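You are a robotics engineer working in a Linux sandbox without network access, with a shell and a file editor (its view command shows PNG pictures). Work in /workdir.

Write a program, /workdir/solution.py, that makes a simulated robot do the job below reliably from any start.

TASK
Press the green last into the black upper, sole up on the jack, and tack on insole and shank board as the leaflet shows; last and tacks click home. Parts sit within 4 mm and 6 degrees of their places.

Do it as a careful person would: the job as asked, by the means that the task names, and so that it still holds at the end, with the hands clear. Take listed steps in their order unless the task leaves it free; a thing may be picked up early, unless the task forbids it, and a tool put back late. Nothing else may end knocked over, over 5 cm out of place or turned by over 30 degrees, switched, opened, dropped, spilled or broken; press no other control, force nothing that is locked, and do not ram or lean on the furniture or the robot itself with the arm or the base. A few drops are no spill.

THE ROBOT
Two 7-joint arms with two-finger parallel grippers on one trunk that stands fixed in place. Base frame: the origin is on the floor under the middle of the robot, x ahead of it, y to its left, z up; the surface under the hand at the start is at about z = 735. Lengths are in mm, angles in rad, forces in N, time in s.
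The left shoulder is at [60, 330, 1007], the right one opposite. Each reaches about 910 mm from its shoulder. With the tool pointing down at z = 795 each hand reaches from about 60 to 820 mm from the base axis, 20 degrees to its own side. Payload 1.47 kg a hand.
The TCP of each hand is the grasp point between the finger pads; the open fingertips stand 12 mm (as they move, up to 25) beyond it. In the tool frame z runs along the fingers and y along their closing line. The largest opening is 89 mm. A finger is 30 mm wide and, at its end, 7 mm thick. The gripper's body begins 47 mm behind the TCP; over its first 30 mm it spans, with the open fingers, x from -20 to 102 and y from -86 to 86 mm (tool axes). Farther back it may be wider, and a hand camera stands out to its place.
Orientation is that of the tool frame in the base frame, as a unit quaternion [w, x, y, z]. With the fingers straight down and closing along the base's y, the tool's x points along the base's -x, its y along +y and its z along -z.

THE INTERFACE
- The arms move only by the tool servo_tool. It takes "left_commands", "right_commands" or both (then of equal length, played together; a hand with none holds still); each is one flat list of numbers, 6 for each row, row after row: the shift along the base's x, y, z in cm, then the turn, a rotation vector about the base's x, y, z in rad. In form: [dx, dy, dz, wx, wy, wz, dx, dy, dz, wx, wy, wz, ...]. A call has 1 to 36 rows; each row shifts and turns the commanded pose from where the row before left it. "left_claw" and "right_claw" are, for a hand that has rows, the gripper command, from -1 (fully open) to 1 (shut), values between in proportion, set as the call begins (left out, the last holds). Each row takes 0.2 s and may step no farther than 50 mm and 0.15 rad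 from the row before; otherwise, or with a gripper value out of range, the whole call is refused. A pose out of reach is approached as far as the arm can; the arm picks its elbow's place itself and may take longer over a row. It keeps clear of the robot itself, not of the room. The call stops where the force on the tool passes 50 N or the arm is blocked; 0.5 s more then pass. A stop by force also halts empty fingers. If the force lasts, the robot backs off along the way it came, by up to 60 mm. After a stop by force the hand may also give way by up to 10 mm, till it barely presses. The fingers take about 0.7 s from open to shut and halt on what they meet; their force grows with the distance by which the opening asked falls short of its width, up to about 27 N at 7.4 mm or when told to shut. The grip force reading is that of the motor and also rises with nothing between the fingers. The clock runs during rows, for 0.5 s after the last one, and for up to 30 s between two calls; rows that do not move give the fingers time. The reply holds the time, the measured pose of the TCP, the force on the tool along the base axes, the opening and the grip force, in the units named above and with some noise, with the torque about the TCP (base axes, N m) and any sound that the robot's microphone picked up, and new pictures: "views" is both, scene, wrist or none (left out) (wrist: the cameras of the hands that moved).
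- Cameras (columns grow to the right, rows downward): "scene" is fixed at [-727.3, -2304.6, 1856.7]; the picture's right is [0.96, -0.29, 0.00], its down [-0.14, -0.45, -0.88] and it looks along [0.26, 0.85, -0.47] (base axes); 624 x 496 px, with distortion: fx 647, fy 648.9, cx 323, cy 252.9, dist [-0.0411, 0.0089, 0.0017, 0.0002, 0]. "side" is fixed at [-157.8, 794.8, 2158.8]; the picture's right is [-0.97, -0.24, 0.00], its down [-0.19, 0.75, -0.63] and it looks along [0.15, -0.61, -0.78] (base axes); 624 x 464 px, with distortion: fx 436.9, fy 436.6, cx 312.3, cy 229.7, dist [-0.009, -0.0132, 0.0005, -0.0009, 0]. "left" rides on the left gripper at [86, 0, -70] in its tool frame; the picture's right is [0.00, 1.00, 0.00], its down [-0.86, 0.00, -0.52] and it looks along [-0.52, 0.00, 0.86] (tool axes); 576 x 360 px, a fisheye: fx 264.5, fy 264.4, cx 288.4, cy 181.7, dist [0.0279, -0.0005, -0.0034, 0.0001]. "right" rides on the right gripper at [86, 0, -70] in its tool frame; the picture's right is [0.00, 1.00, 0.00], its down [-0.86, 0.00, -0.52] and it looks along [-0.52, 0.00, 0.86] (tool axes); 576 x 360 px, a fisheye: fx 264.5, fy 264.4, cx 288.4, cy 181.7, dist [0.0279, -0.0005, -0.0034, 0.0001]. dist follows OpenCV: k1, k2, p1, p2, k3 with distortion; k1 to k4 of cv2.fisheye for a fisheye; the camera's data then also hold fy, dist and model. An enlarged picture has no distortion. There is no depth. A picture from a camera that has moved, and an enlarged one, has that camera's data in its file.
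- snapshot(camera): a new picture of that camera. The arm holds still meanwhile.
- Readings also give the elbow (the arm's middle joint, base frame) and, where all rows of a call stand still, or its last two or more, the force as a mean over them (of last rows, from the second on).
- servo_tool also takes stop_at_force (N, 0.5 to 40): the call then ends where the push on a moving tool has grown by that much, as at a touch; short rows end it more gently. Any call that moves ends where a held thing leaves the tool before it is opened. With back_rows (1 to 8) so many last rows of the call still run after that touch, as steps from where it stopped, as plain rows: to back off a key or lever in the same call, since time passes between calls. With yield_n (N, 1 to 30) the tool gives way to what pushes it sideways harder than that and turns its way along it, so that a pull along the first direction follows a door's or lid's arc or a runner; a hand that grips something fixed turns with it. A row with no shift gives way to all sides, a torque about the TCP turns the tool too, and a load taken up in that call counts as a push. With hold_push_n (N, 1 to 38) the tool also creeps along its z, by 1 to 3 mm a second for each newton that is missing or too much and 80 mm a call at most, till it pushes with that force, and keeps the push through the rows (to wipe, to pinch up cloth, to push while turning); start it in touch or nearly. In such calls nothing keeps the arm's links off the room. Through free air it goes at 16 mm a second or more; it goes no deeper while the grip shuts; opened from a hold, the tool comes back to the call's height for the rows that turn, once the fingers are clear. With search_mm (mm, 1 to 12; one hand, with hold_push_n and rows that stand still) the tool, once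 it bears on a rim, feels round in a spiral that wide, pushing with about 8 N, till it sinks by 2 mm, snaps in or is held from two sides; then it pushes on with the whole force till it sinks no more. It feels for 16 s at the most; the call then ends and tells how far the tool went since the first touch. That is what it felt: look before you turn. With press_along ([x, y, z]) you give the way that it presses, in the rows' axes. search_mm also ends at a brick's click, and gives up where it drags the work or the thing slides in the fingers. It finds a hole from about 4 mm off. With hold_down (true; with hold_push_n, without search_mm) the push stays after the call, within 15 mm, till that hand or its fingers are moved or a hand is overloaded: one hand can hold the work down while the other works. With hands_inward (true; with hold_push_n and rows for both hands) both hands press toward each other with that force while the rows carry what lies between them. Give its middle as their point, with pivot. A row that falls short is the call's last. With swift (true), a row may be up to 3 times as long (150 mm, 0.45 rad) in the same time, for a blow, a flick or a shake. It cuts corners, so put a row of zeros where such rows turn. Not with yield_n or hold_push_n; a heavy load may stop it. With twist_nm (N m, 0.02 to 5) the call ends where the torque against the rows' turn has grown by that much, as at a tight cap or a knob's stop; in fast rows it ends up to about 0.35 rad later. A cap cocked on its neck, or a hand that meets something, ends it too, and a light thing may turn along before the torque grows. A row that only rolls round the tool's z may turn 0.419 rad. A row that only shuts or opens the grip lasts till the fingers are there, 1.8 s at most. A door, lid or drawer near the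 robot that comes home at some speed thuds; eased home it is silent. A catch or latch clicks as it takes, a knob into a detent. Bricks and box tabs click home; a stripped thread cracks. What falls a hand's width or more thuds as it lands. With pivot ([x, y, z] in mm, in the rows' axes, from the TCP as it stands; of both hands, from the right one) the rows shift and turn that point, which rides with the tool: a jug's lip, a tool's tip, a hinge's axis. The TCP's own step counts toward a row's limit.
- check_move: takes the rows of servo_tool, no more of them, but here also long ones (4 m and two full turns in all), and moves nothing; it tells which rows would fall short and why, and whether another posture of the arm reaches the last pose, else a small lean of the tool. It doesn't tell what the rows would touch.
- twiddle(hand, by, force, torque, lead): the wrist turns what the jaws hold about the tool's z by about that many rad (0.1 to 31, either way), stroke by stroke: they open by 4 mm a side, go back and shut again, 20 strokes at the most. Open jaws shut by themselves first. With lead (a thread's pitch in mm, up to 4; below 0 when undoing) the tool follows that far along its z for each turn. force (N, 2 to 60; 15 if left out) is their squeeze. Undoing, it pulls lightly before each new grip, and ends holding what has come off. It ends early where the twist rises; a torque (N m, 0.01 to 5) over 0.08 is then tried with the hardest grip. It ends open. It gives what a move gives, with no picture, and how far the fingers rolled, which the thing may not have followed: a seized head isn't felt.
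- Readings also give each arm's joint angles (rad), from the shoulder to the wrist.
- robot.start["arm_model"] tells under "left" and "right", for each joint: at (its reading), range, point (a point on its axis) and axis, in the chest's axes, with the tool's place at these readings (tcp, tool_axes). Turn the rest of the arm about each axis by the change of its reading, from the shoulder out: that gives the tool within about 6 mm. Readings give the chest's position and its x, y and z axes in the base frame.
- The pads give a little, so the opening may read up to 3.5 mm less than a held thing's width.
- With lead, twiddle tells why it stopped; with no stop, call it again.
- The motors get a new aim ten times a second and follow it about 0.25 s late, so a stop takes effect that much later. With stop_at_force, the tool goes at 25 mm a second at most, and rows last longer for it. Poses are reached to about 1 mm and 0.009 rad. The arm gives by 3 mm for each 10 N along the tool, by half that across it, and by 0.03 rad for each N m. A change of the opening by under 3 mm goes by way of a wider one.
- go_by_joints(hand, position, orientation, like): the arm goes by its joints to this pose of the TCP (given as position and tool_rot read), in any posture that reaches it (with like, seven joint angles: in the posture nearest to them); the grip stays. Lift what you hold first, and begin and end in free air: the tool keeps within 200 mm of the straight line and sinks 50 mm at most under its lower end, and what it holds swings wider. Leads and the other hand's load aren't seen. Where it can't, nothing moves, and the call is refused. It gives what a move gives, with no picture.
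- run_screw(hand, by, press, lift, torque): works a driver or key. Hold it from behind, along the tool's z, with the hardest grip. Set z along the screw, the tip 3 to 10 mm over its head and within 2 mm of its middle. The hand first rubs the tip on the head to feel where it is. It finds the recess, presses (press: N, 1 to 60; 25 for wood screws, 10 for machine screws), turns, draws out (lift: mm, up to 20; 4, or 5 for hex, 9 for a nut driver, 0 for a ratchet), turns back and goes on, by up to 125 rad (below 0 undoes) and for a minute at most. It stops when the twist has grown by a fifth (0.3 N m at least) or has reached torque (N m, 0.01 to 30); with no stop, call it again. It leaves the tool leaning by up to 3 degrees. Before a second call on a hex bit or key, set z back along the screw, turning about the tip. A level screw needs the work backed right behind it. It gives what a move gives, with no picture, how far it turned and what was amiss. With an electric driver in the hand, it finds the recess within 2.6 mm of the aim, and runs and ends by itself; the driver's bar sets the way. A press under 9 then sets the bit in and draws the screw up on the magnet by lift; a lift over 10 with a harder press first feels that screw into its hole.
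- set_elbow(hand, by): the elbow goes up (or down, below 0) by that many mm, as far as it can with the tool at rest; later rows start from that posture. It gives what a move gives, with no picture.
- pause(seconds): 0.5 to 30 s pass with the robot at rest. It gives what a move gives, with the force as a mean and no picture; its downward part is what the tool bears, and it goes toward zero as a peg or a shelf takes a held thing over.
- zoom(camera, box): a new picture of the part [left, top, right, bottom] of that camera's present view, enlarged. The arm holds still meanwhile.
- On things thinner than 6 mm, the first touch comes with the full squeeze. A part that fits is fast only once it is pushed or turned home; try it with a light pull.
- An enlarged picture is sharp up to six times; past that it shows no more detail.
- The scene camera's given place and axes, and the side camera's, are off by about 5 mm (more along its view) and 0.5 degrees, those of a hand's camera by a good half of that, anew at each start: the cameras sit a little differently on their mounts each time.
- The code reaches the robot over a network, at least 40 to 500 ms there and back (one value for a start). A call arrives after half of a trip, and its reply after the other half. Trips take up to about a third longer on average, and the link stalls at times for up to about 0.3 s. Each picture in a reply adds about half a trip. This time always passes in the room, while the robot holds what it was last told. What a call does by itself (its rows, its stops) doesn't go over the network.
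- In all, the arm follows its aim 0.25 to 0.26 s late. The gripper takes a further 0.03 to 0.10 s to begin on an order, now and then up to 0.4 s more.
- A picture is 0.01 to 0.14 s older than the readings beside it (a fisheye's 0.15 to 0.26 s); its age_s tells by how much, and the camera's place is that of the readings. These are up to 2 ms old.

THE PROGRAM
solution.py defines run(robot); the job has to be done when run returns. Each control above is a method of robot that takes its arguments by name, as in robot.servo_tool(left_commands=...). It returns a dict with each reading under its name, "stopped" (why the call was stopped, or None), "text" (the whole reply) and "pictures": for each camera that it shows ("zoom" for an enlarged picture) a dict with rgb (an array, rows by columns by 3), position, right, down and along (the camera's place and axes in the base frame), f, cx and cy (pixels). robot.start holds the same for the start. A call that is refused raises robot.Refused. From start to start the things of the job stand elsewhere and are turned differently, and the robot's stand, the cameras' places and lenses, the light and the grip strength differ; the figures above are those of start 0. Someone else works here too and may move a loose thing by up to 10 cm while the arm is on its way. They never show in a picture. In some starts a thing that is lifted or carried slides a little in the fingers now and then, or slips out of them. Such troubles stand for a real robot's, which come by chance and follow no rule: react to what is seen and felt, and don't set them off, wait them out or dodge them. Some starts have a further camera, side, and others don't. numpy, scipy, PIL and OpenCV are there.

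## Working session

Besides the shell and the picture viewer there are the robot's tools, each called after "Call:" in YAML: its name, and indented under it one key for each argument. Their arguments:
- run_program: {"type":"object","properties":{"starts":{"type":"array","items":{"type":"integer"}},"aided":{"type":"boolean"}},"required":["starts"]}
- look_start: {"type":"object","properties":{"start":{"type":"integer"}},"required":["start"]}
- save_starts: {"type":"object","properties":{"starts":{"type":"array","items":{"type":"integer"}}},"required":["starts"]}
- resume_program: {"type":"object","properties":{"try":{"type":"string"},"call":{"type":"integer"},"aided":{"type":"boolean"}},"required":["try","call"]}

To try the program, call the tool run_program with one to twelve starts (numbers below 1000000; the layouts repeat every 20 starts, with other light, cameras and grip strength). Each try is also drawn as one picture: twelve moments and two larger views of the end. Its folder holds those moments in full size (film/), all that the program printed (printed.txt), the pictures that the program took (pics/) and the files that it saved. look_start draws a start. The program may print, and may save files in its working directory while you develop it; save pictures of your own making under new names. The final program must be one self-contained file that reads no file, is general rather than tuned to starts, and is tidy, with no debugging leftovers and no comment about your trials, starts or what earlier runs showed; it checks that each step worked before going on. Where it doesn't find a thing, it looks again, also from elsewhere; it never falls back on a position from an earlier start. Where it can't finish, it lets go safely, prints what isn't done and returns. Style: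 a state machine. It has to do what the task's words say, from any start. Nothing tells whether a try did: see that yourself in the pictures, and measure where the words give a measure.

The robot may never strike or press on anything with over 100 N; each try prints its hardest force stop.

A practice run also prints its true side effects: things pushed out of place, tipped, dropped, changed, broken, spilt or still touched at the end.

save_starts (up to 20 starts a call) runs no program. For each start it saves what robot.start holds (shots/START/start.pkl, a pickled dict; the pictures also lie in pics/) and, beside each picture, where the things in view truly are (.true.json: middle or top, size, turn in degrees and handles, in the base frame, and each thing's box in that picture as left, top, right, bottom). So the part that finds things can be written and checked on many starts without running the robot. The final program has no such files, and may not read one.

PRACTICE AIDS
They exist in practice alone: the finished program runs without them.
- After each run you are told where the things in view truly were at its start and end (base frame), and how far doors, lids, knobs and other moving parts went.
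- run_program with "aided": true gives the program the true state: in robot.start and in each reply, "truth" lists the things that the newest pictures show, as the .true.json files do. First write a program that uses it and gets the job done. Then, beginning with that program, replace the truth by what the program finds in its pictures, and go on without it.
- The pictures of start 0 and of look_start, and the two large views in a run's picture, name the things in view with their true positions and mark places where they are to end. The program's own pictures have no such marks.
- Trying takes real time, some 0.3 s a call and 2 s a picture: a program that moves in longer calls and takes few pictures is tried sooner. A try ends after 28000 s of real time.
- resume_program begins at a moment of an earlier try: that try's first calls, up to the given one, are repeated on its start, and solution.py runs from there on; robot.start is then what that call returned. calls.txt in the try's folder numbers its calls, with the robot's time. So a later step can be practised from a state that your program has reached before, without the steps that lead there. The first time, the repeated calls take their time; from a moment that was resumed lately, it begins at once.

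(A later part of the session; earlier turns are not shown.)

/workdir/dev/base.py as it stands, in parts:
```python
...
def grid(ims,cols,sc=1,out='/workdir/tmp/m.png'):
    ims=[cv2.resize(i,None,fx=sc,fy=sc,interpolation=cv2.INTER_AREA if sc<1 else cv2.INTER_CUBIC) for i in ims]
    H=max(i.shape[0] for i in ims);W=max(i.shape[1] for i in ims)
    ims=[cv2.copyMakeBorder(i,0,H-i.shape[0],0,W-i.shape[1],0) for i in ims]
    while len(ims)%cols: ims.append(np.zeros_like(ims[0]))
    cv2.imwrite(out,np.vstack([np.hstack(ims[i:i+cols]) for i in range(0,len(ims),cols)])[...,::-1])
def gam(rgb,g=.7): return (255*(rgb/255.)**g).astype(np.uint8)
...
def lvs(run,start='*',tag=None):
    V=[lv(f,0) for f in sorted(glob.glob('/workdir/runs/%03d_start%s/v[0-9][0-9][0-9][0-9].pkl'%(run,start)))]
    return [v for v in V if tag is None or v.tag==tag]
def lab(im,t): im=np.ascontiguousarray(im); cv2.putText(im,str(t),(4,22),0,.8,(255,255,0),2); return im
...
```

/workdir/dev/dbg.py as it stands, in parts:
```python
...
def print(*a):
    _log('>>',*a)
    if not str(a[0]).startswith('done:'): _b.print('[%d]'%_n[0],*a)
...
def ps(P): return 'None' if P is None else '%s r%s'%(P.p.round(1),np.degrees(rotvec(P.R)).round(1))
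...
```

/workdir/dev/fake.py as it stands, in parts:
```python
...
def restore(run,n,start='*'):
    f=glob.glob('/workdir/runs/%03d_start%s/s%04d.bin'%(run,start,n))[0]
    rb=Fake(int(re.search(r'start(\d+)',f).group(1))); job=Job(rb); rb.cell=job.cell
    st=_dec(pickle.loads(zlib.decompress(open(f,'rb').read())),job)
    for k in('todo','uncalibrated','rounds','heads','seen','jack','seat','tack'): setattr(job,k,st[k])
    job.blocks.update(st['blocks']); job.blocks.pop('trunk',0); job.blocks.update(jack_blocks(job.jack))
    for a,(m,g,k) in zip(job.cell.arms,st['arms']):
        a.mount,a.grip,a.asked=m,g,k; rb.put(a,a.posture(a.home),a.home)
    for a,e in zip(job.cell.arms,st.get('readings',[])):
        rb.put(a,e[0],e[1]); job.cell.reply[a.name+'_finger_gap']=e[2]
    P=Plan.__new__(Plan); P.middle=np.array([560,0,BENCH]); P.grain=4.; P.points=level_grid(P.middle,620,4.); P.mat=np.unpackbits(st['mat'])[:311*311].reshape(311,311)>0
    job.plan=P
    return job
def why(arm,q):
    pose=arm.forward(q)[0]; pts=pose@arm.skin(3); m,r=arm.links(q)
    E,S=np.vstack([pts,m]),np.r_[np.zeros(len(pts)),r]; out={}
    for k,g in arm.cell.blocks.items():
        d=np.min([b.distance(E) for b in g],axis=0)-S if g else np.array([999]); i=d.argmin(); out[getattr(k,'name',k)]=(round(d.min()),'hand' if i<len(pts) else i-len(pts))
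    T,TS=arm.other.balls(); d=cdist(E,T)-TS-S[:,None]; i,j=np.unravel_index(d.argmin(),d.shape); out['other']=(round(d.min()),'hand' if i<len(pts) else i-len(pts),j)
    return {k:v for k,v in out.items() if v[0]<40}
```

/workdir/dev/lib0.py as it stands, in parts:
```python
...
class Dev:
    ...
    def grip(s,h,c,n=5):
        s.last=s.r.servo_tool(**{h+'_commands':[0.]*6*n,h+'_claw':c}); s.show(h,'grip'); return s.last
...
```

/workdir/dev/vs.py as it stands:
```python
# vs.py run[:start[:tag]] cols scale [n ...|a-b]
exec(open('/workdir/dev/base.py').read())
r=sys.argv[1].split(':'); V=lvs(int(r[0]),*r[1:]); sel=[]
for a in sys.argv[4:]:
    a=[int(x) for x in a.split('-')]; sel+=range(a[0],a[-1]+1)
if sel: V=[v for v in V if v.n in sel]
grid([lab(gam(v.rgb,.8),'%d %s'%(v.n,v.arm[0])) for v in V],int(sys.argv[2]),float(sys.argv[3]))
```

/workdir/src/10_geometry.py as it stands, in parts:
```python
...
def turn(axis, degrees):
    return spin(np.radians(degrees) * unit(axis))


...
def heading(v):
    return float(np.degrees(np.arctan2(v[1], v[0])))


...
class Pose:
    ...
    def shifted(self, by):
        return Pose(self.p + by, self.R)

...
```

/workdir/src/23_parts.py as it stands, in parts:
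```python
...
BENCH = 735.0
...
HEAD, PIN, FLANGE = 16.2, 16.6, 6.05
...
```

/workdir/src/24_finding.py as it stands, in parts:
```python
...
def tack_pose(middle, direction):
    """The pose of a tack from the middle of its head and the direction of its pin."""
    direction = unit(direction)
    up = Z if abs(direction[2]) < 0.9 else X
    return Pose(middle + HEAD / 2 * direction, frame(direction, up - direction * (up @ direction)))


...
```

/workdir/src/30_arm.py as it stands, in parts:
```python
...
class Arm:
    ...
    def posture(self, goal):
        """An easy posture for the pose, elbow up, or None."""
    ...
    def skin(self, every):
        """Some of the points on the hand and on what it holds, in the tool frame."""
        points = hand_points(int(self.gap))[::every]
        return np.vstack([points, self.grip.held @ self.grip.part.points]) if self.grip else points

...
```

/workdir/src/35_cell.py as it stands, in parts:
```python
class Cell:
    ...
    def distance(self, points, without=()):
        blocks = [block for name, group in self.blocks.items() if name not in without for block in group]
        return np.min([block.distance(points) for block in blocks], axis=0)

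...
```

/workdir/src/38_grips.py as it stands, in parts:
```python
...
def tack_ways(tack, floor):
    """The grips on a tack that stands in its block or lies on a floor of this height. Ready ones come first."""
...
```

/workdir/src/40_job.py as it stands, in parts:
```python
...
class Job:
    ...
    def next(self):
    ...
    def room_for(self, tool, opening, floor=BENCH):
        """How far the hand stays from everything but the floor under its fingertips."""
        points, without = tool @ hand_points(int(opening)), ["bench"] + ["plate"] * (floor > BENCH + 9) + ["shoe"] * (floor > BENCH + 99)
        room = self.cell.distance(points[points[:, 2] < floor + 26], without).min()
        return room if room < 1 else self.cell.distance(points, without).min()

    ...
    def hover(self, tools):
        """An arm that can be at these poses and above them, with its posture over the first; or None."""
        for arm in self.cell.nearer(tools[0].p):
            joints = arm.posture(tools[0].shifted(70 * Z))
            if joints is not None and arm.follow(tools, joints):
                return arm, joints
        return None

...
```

```bash
cd /workdir; sed -n '/^2[0-9][0-9] t.*FIND_TACK/,$p' runs/025_start11/log.txt | grep -v -e refused -e triang| cut -c1-130 | head -64; echo; sed -n '/^2[0-9][0-9] t.*FIND_TACK/,/^361/p' runs/025_start2/log.txt | cut -c1-130
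```

```text
283 t581 FIND_TACK waist tack
   [291] fit_tack head [ 441.2 -293.5  742.1] az -176 el -1
291 t597 PICK_TACK waist tack
   [300] touch [ 441.  -292.9  760. ]
   [302] take right [ 441.8 -292.7  760.1] gap 12.5 asked 0.0
304 t624 MOVE_TACK waist tack
   [306] stopped in row 1 (right hand): the held thing left the tool; the commanded pose is now the measured one
>> MOVE_TACK: the right arm did not get where it should (stopped in row 1 (right hand): the held thing left the tool; the commande
306 t626 RECOVER waist tack
307 t628 FIND_TACK waist tack
328 t664 FIND_TACK waist tack
   [336] fit_tack head [ 378.8 -286.5  742.3] az -179 el -1
336 t678 PICK_TACK waist tack
   [343] touch [ 388.8 -285.5  760.3]
   [345] take right [ 388.5 -285.3  761.5] gap 12.1 asked 0.0
347 t704 DRIVE_TACK waist tack
   [355] fit_held_tack tip [560.5   3.2 874.1] in tool [-34.3  -1.   17.8] askew 2.8
   [362] fit_held_tack tip [561.2   5.4 872.2] in tool [-34.   -1.7  18.1] askew 1.9
   [368] fit_held_tack tip [562.1   4.7 871.9] in tool [-34.   -1.7  18.2] askew 2.1
   [369] touch [562.2 -12.2 885. ] heard: snap
>> done: waist tack
372 t743 FIND_TACK heel tack
   [381] fit_tack head [ 623.3 -268.4  741.5] az -75 el -2
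381 t759 PICK_TACK heel tack
   [388] touch [ 624.9 -272.5  763.3]
   [390] take right [ 624.2 -272.6  763.2] gap 12.2 asked 0.0
392 t784 MOVE_TACK heel tack
   [395] touch [ 751.1 -404.3  762.5]
398 t797 FIND_TACK heel tack
   [406] fit_tack head [ 756.1 -404.5  741.2] az 180 el 1
406 t810 PICK_TACK heel tack
   [415] touch [ 764.7 -404.   760.3]
   [417] take right [ 764.8 -404.1  760.3] gap 12.0 asked 0.0
419 t840 DRIVE_TACK heel tack
   [420] stopped (right hand): the held thing left the tool; the commanded pose is now the measured one heard: thud
>> DRIVE_TACK: the right arm was stopped on its way (stopped (right hand): the held thing left the tool; the commanded pose is now
420 t843 RECOVER heel tack
421 t844 FIND_TACK heel tack
442 t884 FIND_TACK heel tack
   [450] fit_tack head [ 660.8 -288.6  741.8] az 140 el 0
450 t898 PICK_TACK heel tack
   [459] touch [ 668.1 -294.7  760.1]
   [461] take right [ 668.2 -294.7  760.1] gap 11.6 asked 0.0
463 t928 DRIVE_TACK heel tack
   [472] fit_held_tack tip [467.1   5.6 871.3] in tool [-35.3   0.7  18. ] askew 1.6
   [477] fit_held_tack tip [466.2   5.2 871.3] in tool [-35.4   0.7  18.7] askew 1.9
   [478] touch [465.7 -12.1 885. ] heard: snap
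>> done: heel tack
481 t964 FIND_TACK toe tack
>> FIND_TACK: no loose tack is in sight
503 t1008 RECOVER toe tack
504 t1012 FIND_TACK toe tack
>> FIND_TACK: no loose tack is in sight
524 t1047 RECOVER toe tack
525 t1050 FIND_TACK toe tack
>> FIND_TACK: no loose tack is in sight
545 t1088 RECOVER toe tack
546 t1092 FIND_TACK toe tack
>> FIND_TACK: no loose tack is in sight
566 t1128 RECOVER toe tack
566 t1128 GIVE_UP toe tack
>> not done: toe tack

271 t482 FIND_TACK waist tack
   [280] fit_tack head [ 530.8 -146.9  741. ] az -96 el 0
280 t500 PICK_TACK waist tack
   [289] touch [ 531.  -137.5  760.1]
   [291] take right [ 530.7 -137.7  761.1] gap 12.4 asked 0.0
   [293]  heard: thud
293 t523 DRIVE_TACK waist tack
   [294] stopped (right hand): the held thing left the tool; the commanded pose is now the measured one
>> DRIVE_TACK: the right arm was stopped on its way (stopped (right hand): the held thing left the tool; the commanded pose is now
294 t525 RECOVER waist tack
295 t526 FIND_TACK waist tack
316 t556 FIND_TACK waist tack
   [324] fit_tack head [ 375.6 -115.2  741.1] az -144 el 0
324 t566 PICK_TACK waist tack
   [331] touch [ 375.6 -109.9  763.7]
   [333] take right [ 375.4 -109.3  764.9] gap 19.4 asked 0.0
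335 t594 MOVE_TACK waist tack
   [338] touch [ 606.1 -186.9  764.6]
341 t609 FIND_TACK waist tack
   [349] fit_tack head [ 599.8 -187.1  740.8] az 143 el -0
349 t620 PICK_TACK waist tack
   [357] touch [ 607.5 -192.5  760.4]
   [359] take right [ 607.6 -192.5  760.4] gap 11.7 asked 0.0
361 t645 DRIVE_TACK waist tack
```

```bash
cd /workdir; sed -n '/PICK_SHOE upper/,/SEAT_SHOE last/p' runs/025_start1/log.txt | grep -v -e refused -e triang -e fit_shape| cut -c1-130 | head -34;  sed -n '/^3[0-9][0-9] t.*FIND_TACK/,$p' runs/025_start1/log.txt | grep -v -e refused -e triang -e fit_held| cut -c1-130
```

```text
74 t156 PICK_SHOE upper
   [88] take left [480.4 186.2 796.2] gap 0.0 asked 0.0
   truth moulded upper [517.0, 186.0, 773.0] -1.0 180
>> PICK_SHOE: the left hand did not get hold of the upper
88 t190 RECOVER upper
90 t193 PICK_SHOE upper
   [136] take left [587.  191.  795.6] gap 65.0 asked 0.0
   truth moulded upper [623.0, 196.0, 773.0] 6.0 180
137 t295 TURN_SHOE upper
   [147] take right [503.4 132.2 958.8] gap 75.8 asked 0.0
   truth moulded upper [522.0, 165.0, 956.0] -1.0 92
150 t327 SEAT_SHOE upper
   [161] touch [542.7  60.  854.7]
   truth moulded upper [562.0, 54.0, 941.0] 0.0 1
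163 t356 CHECK_UPPER upper
>> done: upper
   truth moulded upper [561.0, 56.0, 820.0] 0.0 1
170 t367 PICK_SHOE last
   [184] take left [491.1 303.2 796.2] gap 55.7 asked 0.0
   [185] stopped in row 8 (left hand): the held thing left the tool; the commanded pose is now the measured one
   truth tack-holed last [523.0, 304.0, 777.0] 0.0 180
>> PICK_SHOE: the left arm did not get where it should (stopped in row 8 (left hand): the held thing left the tool; the commanded 
185 t404 RECOVER last
186 t406 PICK_SHOE last
   [222] take left [481.4 310.6 795.9] gap 55.9 asked 0.0
   truth tack-holed last [513.0, 314.0, 777.0] 8.0 180
223 t481 TURN_SHOE last
   [233] take right [491.  245.4 959. ] gap 60.9 asked 0.0
   truth tack-holed last [515.0, 288.0, 955.0] 0.0 90
236 t515 SEAT_SHOE last
363 t713 FIND_TACK waist tack
   [371] fit_tack head [ 671.2 -239.7  741.2] az -146 el 0
371 t727 PICK_TACK waist tack
   [380] touch [ 678.8 -233.6  760.3]
   [382] take right [ 678.7 -234.6  761.4] gap 12.5 asked 0.0
384 t752 DRIVE_TACK waist tack
   [400] touch [561.   35.3 883.3] heard: snap
>> done: waist tack
403 t782 FIND_TACK heel tack
   [412] fit_tack None
   [415] fit_tack None
   [418] fit_tack None
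   [421] fit_tack head [ 486.3 -220.8  740.5] az -173 el -1
421 t813 PICK_TACK heel tack
   [429] take right [ 476.6 -214.6  764.5] gap 32.8 asked 0.0
431 t843 MOVE_TACK heel tack
   [434] touch [ 399.9 -241.7  762.8]
437 t854 FIND_TACK heel tack
   [445] fit_tack head [ 408.3 -249.7  742. ] az -180 el 2
445 t867 PICK_TACK heel tack
   [452] touch [ 419.  -249.2  760.2]
   [454] take right [ 418.2 -249.2  760.1] gap 12.1 asked 0.0
456 t892 DRIVE_TACK heel tack
   [472] touch [466.8  36.8 884.2] heard: snap
>> done: heel tack
475 t924 FIND_TACK toe tack
   [484] fit_tack None
   [487] fit_tack None
   [490] fit_tack None
   [493] fit_tack head [ 544.1 -219.8  742.2] az 163 el 1
493 t957 PICK_TACK toe tack
>> PICK_TACK: the tack has been moved
500 t980 RECOVER toe tack
502 t984 FIND_TACK toe tack
523 t1020 FIND_TACK toe tack
   [531] fit_tack head [ 544.4 -219.4  743.1] az 163 el 1
531 t1034 PICK_TACK toe tack
   [540] touch [ 536.5 -211.6  761.2]
   [542] take right [ 537.8 -211.4  762.6] gap 32.9 asked 0.0
544 t1071 MOVE_TACK toe tack
   [547] touch [ 650.2 -241.6  762.5]
550 t1082 FIND_TACK toe tack
   [558] fit_tack head [ 660.  -247.5  741. ] az 179 el 0
558 t1093 PICK_TACK toe tack
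   [565] touch [ 669.  -247.1  760.5]
   [567] take right [ 668.9 -248.1  760.3] gap 11.7 asked 0.0
   [569] stopped in row 1 (right hand): the held thing left the tool; the commanded pose is now the measured one
>> PICK_TACK: the right arm did not get where it should (stopped in row 1 (right hand): the held thing left the tool; the commande
569 t1117 RECOVER toe tack
571 t1120 FIND_TACK toe tack
592 t1154 FIND_TACK toe tack
   [600] fit_tack head [ 664.6 -249.6  740.9] az -176 el -1
600 t1167 PICK_TACK toe tack
   [606] touch [ 673.7 -248.2  760.2]
   [608] take right [ 673.9 -248.4  761.3] gap 12.2 asked 0.0
610 t1190 DRIVE_TACK toe tack
>> DRIVE_TACK: the pin or its hole cannot be made out
624 t1212 RECOVER toe tack
624 t1212 GIVE_UP toe tack
>> not done: toe tack
   [629] touch [ 657.6 -250.1  760.8]
```

```bash
cd /workdir; sed -i "s/'jack','seat','tack'): setattr(job,k,st\[k\])/'jack','seat','tack','clicks'): setattr(job,k,st.get(k,0))/" dev/fake.py; grep -v -e refused runs/025_start0/log.txt | sed -n 5,14p | cut -c1-130;  grep -v -e refused runs/025_start10/log.txt | sed -n 5,12p | cut -c1-130; cat > tmp/a.py <<'E'
exec(open('/workdir/dev/fake.py').read())
for s,n in((0,91),(10,89)):
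    job=restore(25,n,s); self=job; arm=self.holder; print(arm.name,ps(arm.grip.held),ps(arm.grip.source))
    held, source = arm.grip.held, arm.grip.source
    room = ndimage.distance_transform_edt(self.plan.mat) * self.plan.grain
    spots = self.plan.points[::3, ::3][room[::3, ::3] > 30] + FLANGE * Z
    worth = np.minimum(room[::3, ::3][room[::3, ::3] > 30], 55) - np.linalg.norm(spots - source.p, axis=1) / 25
    free = (self.cell.distance(spots, without=["bench"]) > 55) & (cdist(spots, self.heads + [source.p]).min(1) > 50)
    for spot, yaw in list(itertools.product(spots[free][np.argsort(-worth[free])][:120:3], (180, 135, 225, 90, 270)))[::11]:
        tack = tack_pose(spot, turn(Z, yaw) @ X)
        R = turn(Z, yaw - heading(source.R[:, 0])) @ (source @ held.inv).R
        tool = Pose(np.r_[(tack.p - R @ held.p)[:2], BENCH - (arm.skin(1) @ R[2]).min()], R)
        again = next(tack_ways(tack, BENCH)).tool
        print(spot,yaw,round(self.room_for(tool, arm.gap + 14)), round(self.room_for(again, 26)), bool(self.hover([again])),[arm.posture(tool.shifted(up * Z)) is not None for up in (0, 70)])
E
python tmp/a.py
```

```text
   [70] fit_mount n[21, 14] [0.1 0.4 4.8] r[0.  0.  0.2] miss 0.19
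70 t148 FIND_TACK clearing of the jack
   [78] fit_tack head [504.2  79.  741. ] az -127 el 1
78 t167 PICK_TACK clearing of the jack
   [87] touch [494.5  73.  759.1]
   [89] take left [494.5  73.3 760.5] gap 12.6 asked 0.0
91 t196 MOVE_TACK clearing of the jack
>> MOVE_TACK: there is no bare place for the tack
91 t196 RECOVER clearing of the jack
92 t208 MOVE_TACK clearing of the jack
   [70] fit_mount n[21, 14] [ 1.8 -0.1 -0.7] r[0.3 0.1 0.1] miss 0.21
70 t131 FIND_TACK clearing of the jack
   [77] fit_tack head [294.3 142.8 741.9] az -79 el 0
77 t140 PICK_TACK clearing of the jack
   [87] take left [291.2 133.9 760.1] gap 32.9 asked 0.0
89 t169 MOVE_TACK clearing of the jack
>> MOVE_TACK: there is no bare place for the tack
89 t169 RECOVER clearing of the jack
left [-4.7 -1.  19.3] r[-162.6   75.8    2.1] [499.3  72.6 741.2] r[  -1.4   -0.7 -126.9]
[480.   208.   741.05] 180 20 12 True [True, True]
[864.   316.   741.05] 135 25 -26 False [False, False]
[864.   340.   741.05] 225 0 37 False [False, False]
[876.   340.   741.05] 90 42 0 False [False, False]
[888.   340.   741.05] 270 12 44 False [False, False]
[876.   376.   741.05] 180 32 54 False [False, False]
[876.   388.   741.05] 135 37 46 False [False, False]
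[924.   328.   741.05] 225 13 22 False [False, False]
[ 876.   -260.    741.05] 90 -29 17 False [False, False]
[ 852.   -296.    741.05] 270 61 25 False [False, False]
[ 852.   -308.    741.05] 180 59 57 False [False, False]
[936.   364.   741.05] 135 67 21 False [False, False]
[948.   352.   741.05] 225 37 46 False [False, False]
[ 876.   -308.    741.05] 90 19 63 False [False, False]
[ 912.   -272.    741.05] 270 21 -24 False [False, False]
[ 912.   -284.    741.05] 180 19 25 False [False, False]
[ 888.   -320.    741.05] 135 5 65 False [False, False]
[ 924.   -284.    741.05] 225 29 -6 False [False, False]
[ 900.   -320.    741.05] 90 32 74 False [False, False]
left [-4.6  0.  18.2] r[ 127.2 -127.1   -0.8] [295.8 134.9 741.9] r[ -0.1  -0.1 -79.1]
[600.   220.   741.05] 180 -4 6 True [True, True]
[612.   244.   741.05] 135 18 13 True [True, True]
[ 600.   -200.    741.05] 225 122 69 True [False, False]
[ 648.   -176.    741.05] 90 70 93 True [False, False]
[ 708.   -116.    741.05] 270 19 -15 True [False, False]
[ 648.   -212.    741.05] 180 70 115 True [False, False]
[ 732.   -104.    741.05] 135 -44 0 True [False, False]
[ 648.   -224.    741.05] 225 133 86 True [False, False]
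[ 684.   -164.    741.05] 90 52 73 True [False, False]
[ 708.   -164.    741.05] 270 67 3 True [False, False]
[ 696.   -188.    741.05] 180 32 82 True [False, False]
[ 660.   -236.    741.05] 135 94 127 True [False, False]
[ 708.   -188.    741.05] 225 82 45 True [False, False]
[ 684.   -224.    741.05] 90 111 119 True [False, False]
[ 708.   -200.    741.05] 270 103 38 True [False, False]
[ 696.   -224.    741.05] 180 68 118 True [False, False]
[ 756.   -152.    741.05] 135 2 45 False [False, False]
[ 696.   -236.    741.05] 225 129 94 True [False, False]
[ 648.   -284.    741.05] 90 129 81 True [False, False]
```

```bash
cd /workdir; grep -v -e refused -e fit_shape runs/025_start5/log.txt | sed -n '6,24p;66,90p' | cut -c1-130; cat > tmp/a.py <<'E'
exec(open('/workdir/dev/fake.py').read())
job=restore(25,324,5); arm=job.left; print(arm.joints,ps(arm.pose),why(arm,arm.joints),why(job.right,job.right.joints),ps(job.right.pose))
q=arm.posture(arm.home); print(q,why(arm,q))
for s in np.linspace(0,1,8): print(why(arm,arm.joints+(q-arm.joints)*s))
E
python tmp/a.py
```

```text
70 t163 FIND_TACK clearing of the jack
   [77] fit_tack head [551.5  84.  743.5] az 49 el 17
77 t173 PICK_TACK clearing of the jack
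   [84] touch [552.8  84.4 762.9]
   [86] take left [553.2  84.2 763.7] gap 12.1 asked 0.0
88 t208 MOVE_TACK clearing of the jack
   [91] touch [ 673.7 -137.9  763.1]
94 t221 FIND_TACK clearing of the jack
>> done: clearing of the jack
94 t221 PICK_SHOE upper
   [108] touch [461.3 285.1 821.1]
   truth moulded upper [498.0, 289.0, 773.0] 4.0 180
>> PICK_SHOE: the fingers met something on their way to the upper
108 t255 RECOVER upper
109 t258 PICK_SHOE upper
   [146] take left [529.1 320.3 799.2] gap 65.1 asked 0.0
   truth moulded upper [565.0, 324.0, 773.0] 4.0 180
147 t338 TURN_SHOE upper
   [157] take right [504.6 257.8 960.9] gap 76.6 asked 0.0
318 t704 CHECK_SHEET shank board
   [324] fit_holes n4 [510.7 156.3 865.4] r[0.1 0.1 0.2] miss [0.  0.1 0.1 0.1]
>> done: shank board
   truth shank board [461.0, 156.0, 864.0] 1.0 0
324 t711 FIND_TACK waist tack
>> FIND_TACK: the left arm has no way to [ 360.  379. 1060.]
324 t711 RECOVER waist tack
324 t711 FIND_TACK waist tack
>> FIND_TACK: the left arm has no way to [ 360.  379. 1060.]
324 t711 RECOVER waist tack
324 t711 FIND_TACK waist tack
>> FIND_TACK: the left arm has no way to [ 360.  379. 1060.]
324 t711 RECOVER waist tack
324 t711 FIND_TACK waist tack
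>> FIND_TACK: the left arm has no way to [ 360.  379. 1060.]
324 t711 RECOVER waist tack
324 t711 GIVE_UP waist tack
>> not done: waist tack, heel tack, toe tack
>> GIVE_UP: the left arm has no way to [ 360.  379. 1060.]
[-0.38  0.02 -0.1   2.48  1.33  1.41 -1.9 ] [474.6 293.2 945.7] r[107.1 -32.3  53.5] {'other': (36, 'hand', np.int64(84))} {'other': (38, 'hand', np.int64(95))} [463.  156.2 982.3] r[173.2   0.   48.2]
[-0.08 -0.6  -0.06  2.31 -0.04  1.43 -0.12] {}
{'other': (36, 'hand', np.int64(84))}
{'other': (11, 'hand', np.int64(50))}
{'other': (19, 'hand', np.int64(50))}
{'other': (34, 'hand', np.int64(40))}
{}
{}
{}
{}
```

```bash
cd /workdir; sed -n '/PICK_SHOE last/,/RECOVER/p' runs/025_start7/log.txt | cut -c1-130; python dev/vs.py 25:7 4 0.6 120-152
```

```text
118 t239 PICK_SHOE last
   [127] fit_shape 0.78 mid [421.4 459.1 777.5] [420.1 459.4 734.4] r[ 0.7 -0.3  3.4]
   [130] fit_shape 0.93 mid [422.7 459.9 777.6] [421.4 460.2 734.5] r[ 0.7 -0.2  3.5]
   [132] take left [389.  456.9 797.1] gap 56.4 asked 0.0
   truth tack-holed last [423.0, 459.0, 777.0] 3.0 180
133 t267 TURN_SHOE last
   [141] fit_shape 0.09 mid [423.3 435.8 962. ] [420.3 392.8 961.3] r[-88.7   2.8  -0.5]
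   [141] fit_shape 0.22 mid [392.9 390.4 957.2] [356.5 367.4 958.9] r[-83.   45.8 -41.5]
   truth tack-holed last [389.0, 385.0, 953.0] -64.0 90
>> TURN_SHOE: the last cannot be made out in the left hand
141 t286 RECOVER last
```

View /workdir/tmp/m.png

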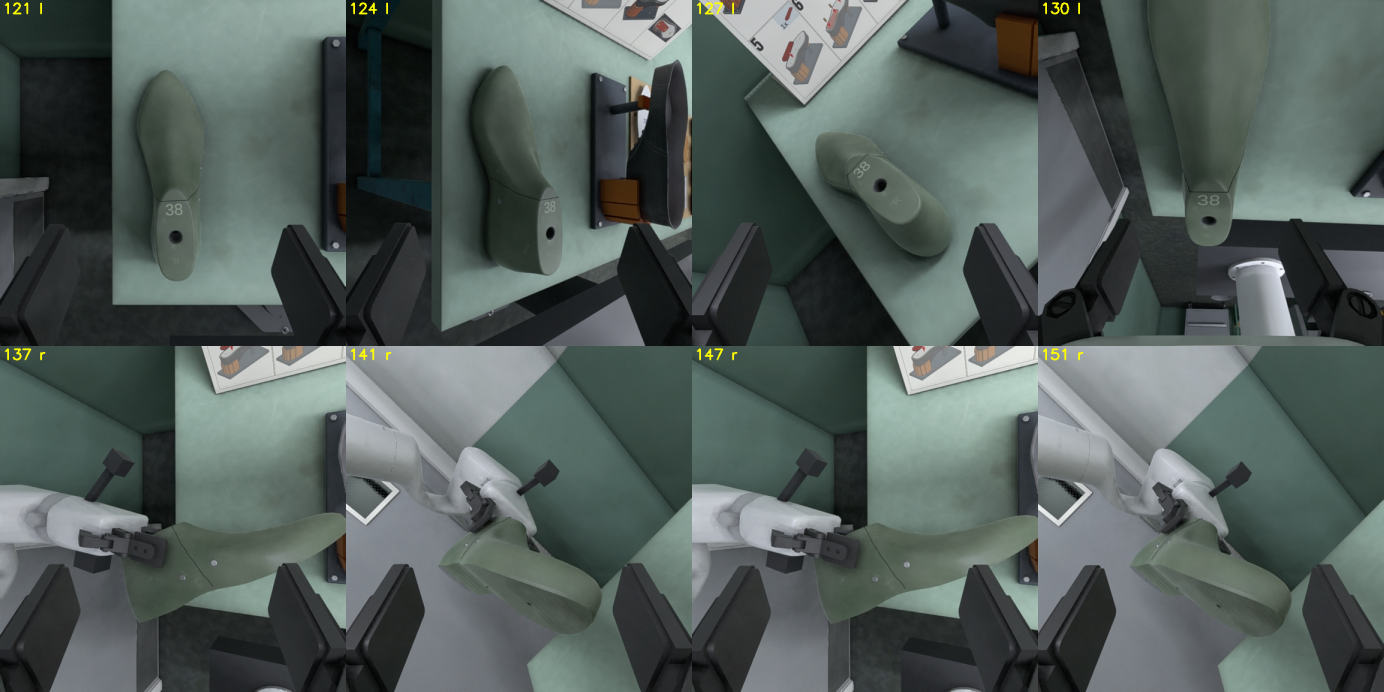

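```bash
cd /workdir; for s in 1 2 3 4 5 6 7 8 9 11; do echo -n "$s: "; sed -n '/PICK_SHOE last/,/PRESS_LAST/p' runs/025_start$s/log.txt | grep -e "take" -e truth -e touch | sed 's/.*take//; s/truth tack-holed last//; s/asked 0.0//; s/.*touch/touch/' | tr -s ' ' | tr '\n' '|' | cut -c1-260; echo; done
```

```text
1:  left [491.1 303.2 796.2] gap 55.7 | [523.0, 304.0, 777.0] 0.0 180| left [481.4 310.6 795.9] gap 55.9 | [513.0, 314.0, 777.0] 8.0 180| right [491. 245.4 959. ] gap 60.9 | [515.0, 288.0, 955.0] 0.0 90|touch [537.6 58.8 880.2]| [562.0, 56.0, 935.0] 0.0 1|

2:  left [420.2 406.5 795.6] gap 55.9 | [454.0, 409.0, 777.0] 2.0 180| right [431.2 340.6 961.6] gap 61.3 | [427.0, 338.0, 957.0] -57.0 90|touch [392.9 159.4 880. ]| [413.0, 154.0, 937.0] 0.0 8|

3:  left [513.5 260.6 796.3] gap 56.1 | [547.0, 260.0, 777.0] -1.0 180| right [498.1 190.4 961. ] gap 61.3 | [522.0, 232.0, 957.0] -2.0 90|touch [538. 8.8 879.3]| [562.0, 4.0, 936.0] 0.0 1|

4:  left [359.9 321.2 795.9] gap 55.9 | [393.0, 319.0, 777.0] -6.0 180| right [400.6 251.8 961.9] gap 61.1 | [423.0, 289.0, 954.0] -4.0 88|touch [390.5 60.5 879.2]| [410.0, 55.0, 935.0] 0.0 1|

5:  left [417.6 418. 796.4] gap 55.4 | [451.0, 416.0, 777.0] -2.0 180| right [428.7 346.4 957.1] gap 61.3 | [452.0, 388.0, 953.0] -1.0 90|touch [487.4 158.6 879.3]| [511.0, 154.0, 935.0] 0.0 1|

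6:  left [424.9 370.3 795.6] gap 56.6 | [458.0, 370.0, 777.0] -2.0 180| right [436.8 302.2 962.8] gap 61.9 | [438.0, 303.0, 955.0] -51.0 88|touch [391.7 110.1 879.2]| [408.0, 105.0, 936.0] 0.0 1|

7:  left [389. 456.9 797.1] gap 56.4 | [423.0, 459.0, 777.0] 3.0 180| [389.0, 385.0, 953.0] -64.0 90| [389.0, 383.0, 956.0] -65.0 90| [392.0, 385.0, 954.0] -64.0 90| [389.0, 385.0, 955.0] -65.0 90|touch [420. 459.8 809. ]|

8:  [443.0, 396.0, 777.0] 1.0 180| left [409.8 395.5 795.7] gap 56.4 | [443.0, 396.0, 777.0] 1.0 180| right [419.2 327.5 961.6] gap 60.8 | [443.0, 365.0, 956.0] -4.0 89|touch [386.7 209.4 879.8]| [409.0, 203.0, 934.0] 0.0 1|

9:  left [404. 413. 795.6] gap 55.6 | [439.0, 411.0, 777.0] -2.0 180| right [416.1 343. 961.7] gap 61.6 | [413.0, 342.0, 954.0] -56.0 91|touch [436. 162.3 880. ]| [466.0, 154.0, 932.0] 1.0 2|

11:  left [497.4 269. 795.7] gap 55.7 | [531.0, 267.0, 777.0] -4.0 180| right [499.8 198.2 961.2] gap 61.4 | [494.0, 197.0, 955.0] -58.0 90|touch [544.6 10.2 880.9]| [563.0, 5.0, 937.0] -1.0 10|
```

```bash
cd /workdir; sed -n '/LAY_SHEET insole/,$p' runs/025_start4/log.txt | grep -v refused| cut -c1-130 | head -60; python dev/vs.py 25:4:DRIVE_TACK 4 0.6
```

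```text
187 t395 LAY_SHEET insole
   [196] fit_holes n5 [409.3  52.7 879.9] r[ 0.   0.7 -1.1] miss [0.3 0.8 0.3 0.2 0. ]
   [204] fit_holes n5 [409.5  54.3 868.2] r[0.1 0.1 0.4] miss [0.3 0.8 0.2 0.2 0.1]
   [211] fit_holes n5 [409.3  54.4 867.7] r[0.2 0.1 0.3] miss [0.1 0.5 0.2 0.1 0. ]
   [218] fit_holes n5 [410.4  56.1 868.4] r[0.2 0.2 0.7] miss [0.2 0.6 0.2 0.3 0. ]
   [222] touch [356.9  58.2 882.1]
226 t437 CHECK_SHEET insole
   [233] fit_holes n6 [408.7  55.6 862.3] r[0.1 0.2 0.2] miss [0.  0.1 0.1 0.1 0.1 0.2]
>> done: insole
   truth punched insole [409.0, 56.0, 861.0] 0.0 0
233 t448 PICK_SHEET shank board
   [239] fit_holes n4 [ 406.1 -164.   751.7] r[ 0.   0.1 -0.2] miss [0.1 0.1 0.3 0.1]
   [250] take right [ 353.5 -163.4  770.7] gap 44.4 asked 39.0
   truth shank board [357.0, -164.0, 750.0] 0.0 0
252 t485 LAY_SHEET shank board
   [260] fit_holes n4 [409.4  54.3 884.6] r[ 0. -0. -0.] miss [0.1 0.2 0.  0.1]
   [268] fit_holes n4 [409.7  55.7 871.3] r[0.6 0.3 0.9] miss [0.1 0.2 0.1 0.1]
   [269] touch [357.5  55.8 886.9]
273 t512 CHECK_SHEET shank board
   [280] fit_holes n4 [410.1  56.6 864.8] r[0.1 0.2 0.8] miss [0.2 0.5 0.3 0.1]
>> done: shank board
   truth shank board [360.0, 57.0, 864.0] 1.0 0
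280 t523 FIND_TACK waist tack
   [288] fit_tack head [ 482.1 -229.9  741.4] az -32 el 0
288 t538 PICK_TACK waist tack
   [298] touch [ 473.5 -224.7  760.2]
   [300] take right [ 473.1 -225.1  760.5] gap 12.3 asked 0.0
302 t565 DRIVE_TACK waist tack
   [310] fit_held_tack tip [411.3  55.6 874.5] in tool [-34.6   2.4  18. ] askew 1.0
   [310] triangulate [410.6  57.1 865.5]
   [317] fit_held_tack tip [411.1  58.  871.6] in tool [-34.6   2.3  18.3] askew 0.7
   [317] triangulate [410.5  57.1 865.7]
   [321] fit_held_tack tip [410.7  57.3 871.3] in tool [-34.7   2.4  18.4] askew 1.6
   [321] triangulate [410.7  57.1 865.5]
   [322] touch [407.7  38.7 891.7]
>> DRIVE_TACK: the pin stopped 8 mm short
322 t593 RECOVER waist tack
324 t598 MOVE_TACK waist tack
   [328] touch [ 574.2 -247.8  760.4]
331 t614 FIND_TACK waist tack
   [339] fit_tack head [ 563.7 -248.4  740.8] az -177 el -0
339 t625 PICK_TACK waist tack
   [347] touch [ 572.  -248.   760.2]
   [349] take right [ 573.2 -247.7  760.1] gap 11.8 asked 0.0
351 t650 DRIVE_TACK waist tack
   [360] fit_held_tack tip [411.2  52.9 871.9] in tool [-34.6   1.5  18.2] askew 0.5
   [360] triangulate [409.8  56.9 865.2]
   [367] fit_held_tack tip [410.5  57.3 871.4] in tool [-34.5   1.3  18.7] askew 0.4
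   [367] triangulate [409.7  56.7 865.2]
   [373] fit_held_tack tip [409.8  56.6 871.6] in tool [-34.7   1.3  18.4] askew 0.9
   [373] triangulate [409.5  57.1 865.6]
   [374] touch [408.4  38.7 891.8]
>> DRIVE_TACK: the pin stopped 8 mm short
374 t683 RECOVER waist tack
376 t688 MOVE_TACK waist tack
   [380] touch [ 609.8 -271.9  760.3]
383 t704 GIVE_UP waist tack
>> not done: waist tack, heel tack, toe tack
```

View /workdir/tmp/m.png

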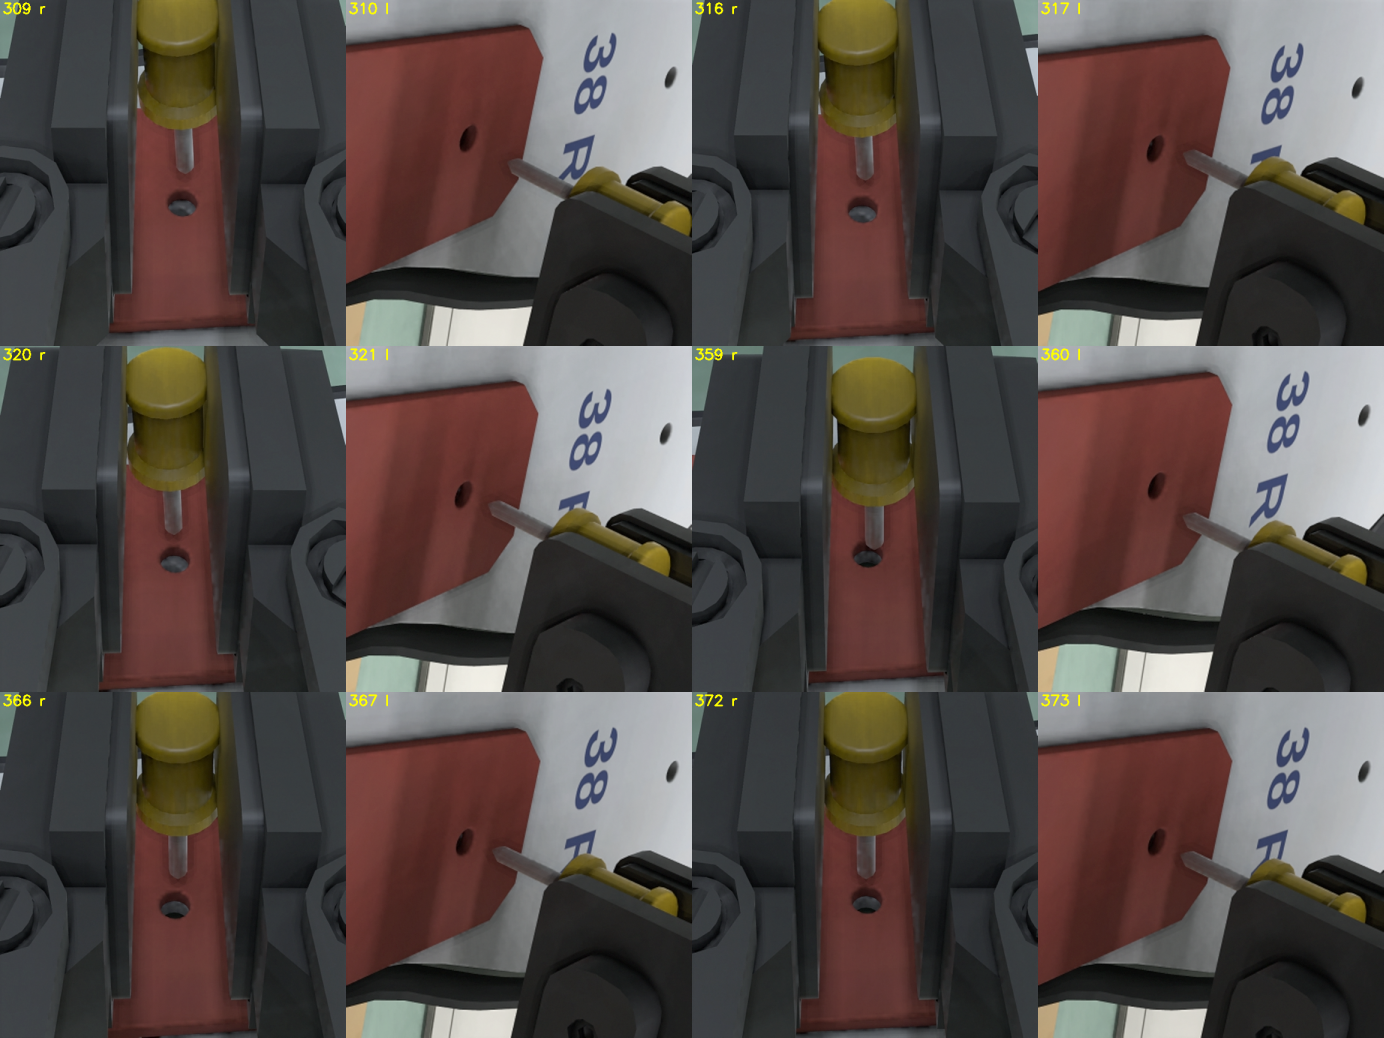

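```bash
cd /workdir; cat > tmp/a.py <<'E'
exec(open('/workdir/dev/base.py').read())
import re
for s in (1,2,3,4,5,6,8,9,11):
    L=open('/workdir/runs/025_start%d/log.txt'%s).read().split('\n'); cur=''; out=[]
    for l in L:
        m=re.match(r'\d+ t\d+ (\w+) ?(.*)',l)
        if m: cur=m.group(1)+' '+m.group(2); continue
        if 'fit_holes' in l and (cur.startswith(('PRESS_LAST','CHECK_SHEET','LAY_SHEET'))):
            x=[float(k) for k in re.findall(r'-?\d+\.\d*',l)][:6]
            if out and out[-1][0]==cur: out.pop()
            out.append((cur,x))
    p0=np.array(out[0][1])
    print(s,'seat',p0[[0,1,5]],' '.join('%s %s'%(c[:1]+c.split()[1][:2],(np.array(x)-p0)[[0,1,5]].round(1)) for c,x in out[1:]))
    V=lvs(25,s)
    print('     last:',[ (v.tag[:7],v.truth['tack-holed last'][0]['centre'][:2],v.truth['tack-holed last'][0]['yaw']) for i,v in enumerate(V[:-1]) if v.tag in('PRESS_LAST','CHECK_SHEET') and V[i+1].tag!=v.tag])
E
python tmp/a.py
```

```text
1 seat [560.9  55.1   0.1] Lin [0.1 0.  0.1] Cin [-0.4 -1.6  0. ] Lsh [ 0.2  0.  -0.1] Csh [-0.3 -0.7 -0.2]
     last: [('PRESS_L', [560.0, 55.0], 0.0), ('CHECK_S', [560.0, 55.0], 0.0), ('CHECK_S', [560.0, 55.0], 0.0)]
2 seat [411.1 156.5   1.1] Lin [0.2 0.4 0.2] Cin [-0.5  0.1 -0.1] Lsh [-0.3  0.   0.2] Csh [ 0.6 -0.5  0.6]
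     last: [('PRESS_L', [410.0, 156.0], 1.0), ('CHECK_S', [410.0, 156.0], 1.0), ('CHECK_S', [410.0, 156.0], 1.0)]
3 seat [560.8   6.    1. ] Lin [-0.1  0.   0.1] Cin [0.5 0.7 0.4] Lsh [-0.1  0.5  0.1] Csh [-0.5  0.2  0.5]
     last: [('PRESS_L', [560.0, 6.0], 1.0), ('CHECK_S', [560.0, 6.0], 1.0), ('CHECK_S', [560.0, 6.0], 1.0)]
4 seat [409.5  55.4   0.6] Lin [0.9 0.7 0.1] Cin [-0.8  0.2 -0.4] Lsh [0.2 0.3 0.3] Csh [0.6 1.2 0.2]
     last: [('PRESS_L', [408.0, 55.0], 1.0), ('CHECK_S', [408.0, 55.0], 1.0), ('CHECK_S', [408.0, 55.0], 1.0)]
5 seat [511.1 156.    0.2] Lin [-0.3 -0.3 -0.1] Cin [-0.5  0.3 -0.2] Lsh [-0.4 -0.1  0. ] Csh [-0.4  0.3  0. ]
     last: [('PRESS_L', [510.0, 156.0], 0.0), ('CHECK_S', [510.0, 156.0], 0.0)]
6 seat [410.8 105.8   0.6] Lin [ 0.1  0.2 -0.1] Cin [-1.2  1.6  0.4] Lsh [0.2 0.  0. ] Csh [-0.1 -0.3 -0.3]
     last: [('PRESS_L', [410.0, 106.0], 1.0), ('CHECK_S', [410.0, 106.0], 1.0), ('CHECK_S', [410.0, 106.0], 1.0)]
8 seat [411.3 206.3   0.9] Lin [ 0.   0.3 -0.2] Cin [-0.5  0.4 -0.2] Lsh [ 0.3 -0.2  0.2] Csh [0.4 0.4 0.5]
     last: [('PRESS_L', [410.0, 206.0], 1.0), ('CHECK_S', [410.0, 206.0], 1.0), ('CHECK_S', [410.0, 206.0], 1.0)]
9 seat [460.8 155.2   0.2] Lin [-0.2 -0.3 -0.4] Cin [-0.2 -0.2 -0.2] Lsh [0.6 0.2 0.1] Csh [ 0.4 -0.5 -0.2]
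     last: [('PRESS_L', [460.0, 155.0], 0.0), ('CHECK_S', [460.0, 155.0], 0.0), ('CHECK_S', [459.0, 155.0], 0.0)]
11 seat [561.1   4.8  -0.5] Lin [ 0.3  0.1 -0.1] Cin [ 0.8  0.6 -0.1] Lsh [0.2 0.4 0.2] Csh [ 0.7 -0.4  0.2]
     last: [('PRESS_L', [560.0, 5.0], 0.0), ('CHECK_S', [560.0, 5.0], 0.0), ('CHECK_S', [560.0, 5.0], 0.0)]
```

```bash
cd /workdir; sed -n '/^610 /,/RECOVER/p' runs/025_start1/log.txt | cut -c1-130; sed -n '/^370 /,/RECOVER/p' runs/025_start3/log.txt | cut -c1-130; cat > tmp/a.py <<'E'
exec(open('/workdir/dev/base.py').read())
V=[v for v in lvs(25,1,'DRIVE_TACK') if v.n>610]+[v for v in lvs(25,3,'DRIVE_TACK') if 370<v.n<381]+[v for v in lvs(25,1,'PICK_TACK') if 493<v.n<502]+[v for v in lvs(25,1,'FIND_TACK') if 476<v.n<494]
grid([lab(gam(v.rgb,.8),'%d %s'%(v.n,v.arm[0])) for v in V],5,.48)
E
python tmp/a.py
```

```text
610 t1190 DRIVE_TACK toe tack
   [618] fit_held_tack tip [637.5  53.6 871. ] in tool [-33.7   0.2  19.5] askew 1.2
   [618] triangulate [636.3  54.5 862.3]
   [624] fit_held_tack None
>> DRIVE_TACK: the pin or its hole cannot be made out
624 t1212 RECOVER toe tack
370 t678 DRIVE_TACK toe tack
   [370] go_by_joints was refused: it found no way there; nothing moved [0.07, 0.56, -0.02, 1.52, 0.02, 1.06, 0.52] [-0.03, 0.61, 
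   [379] fit_held_tack None
>> DRIVE_TACK: the pin or its hole cannot be made out
379 t695 RECOVER toe tack
```

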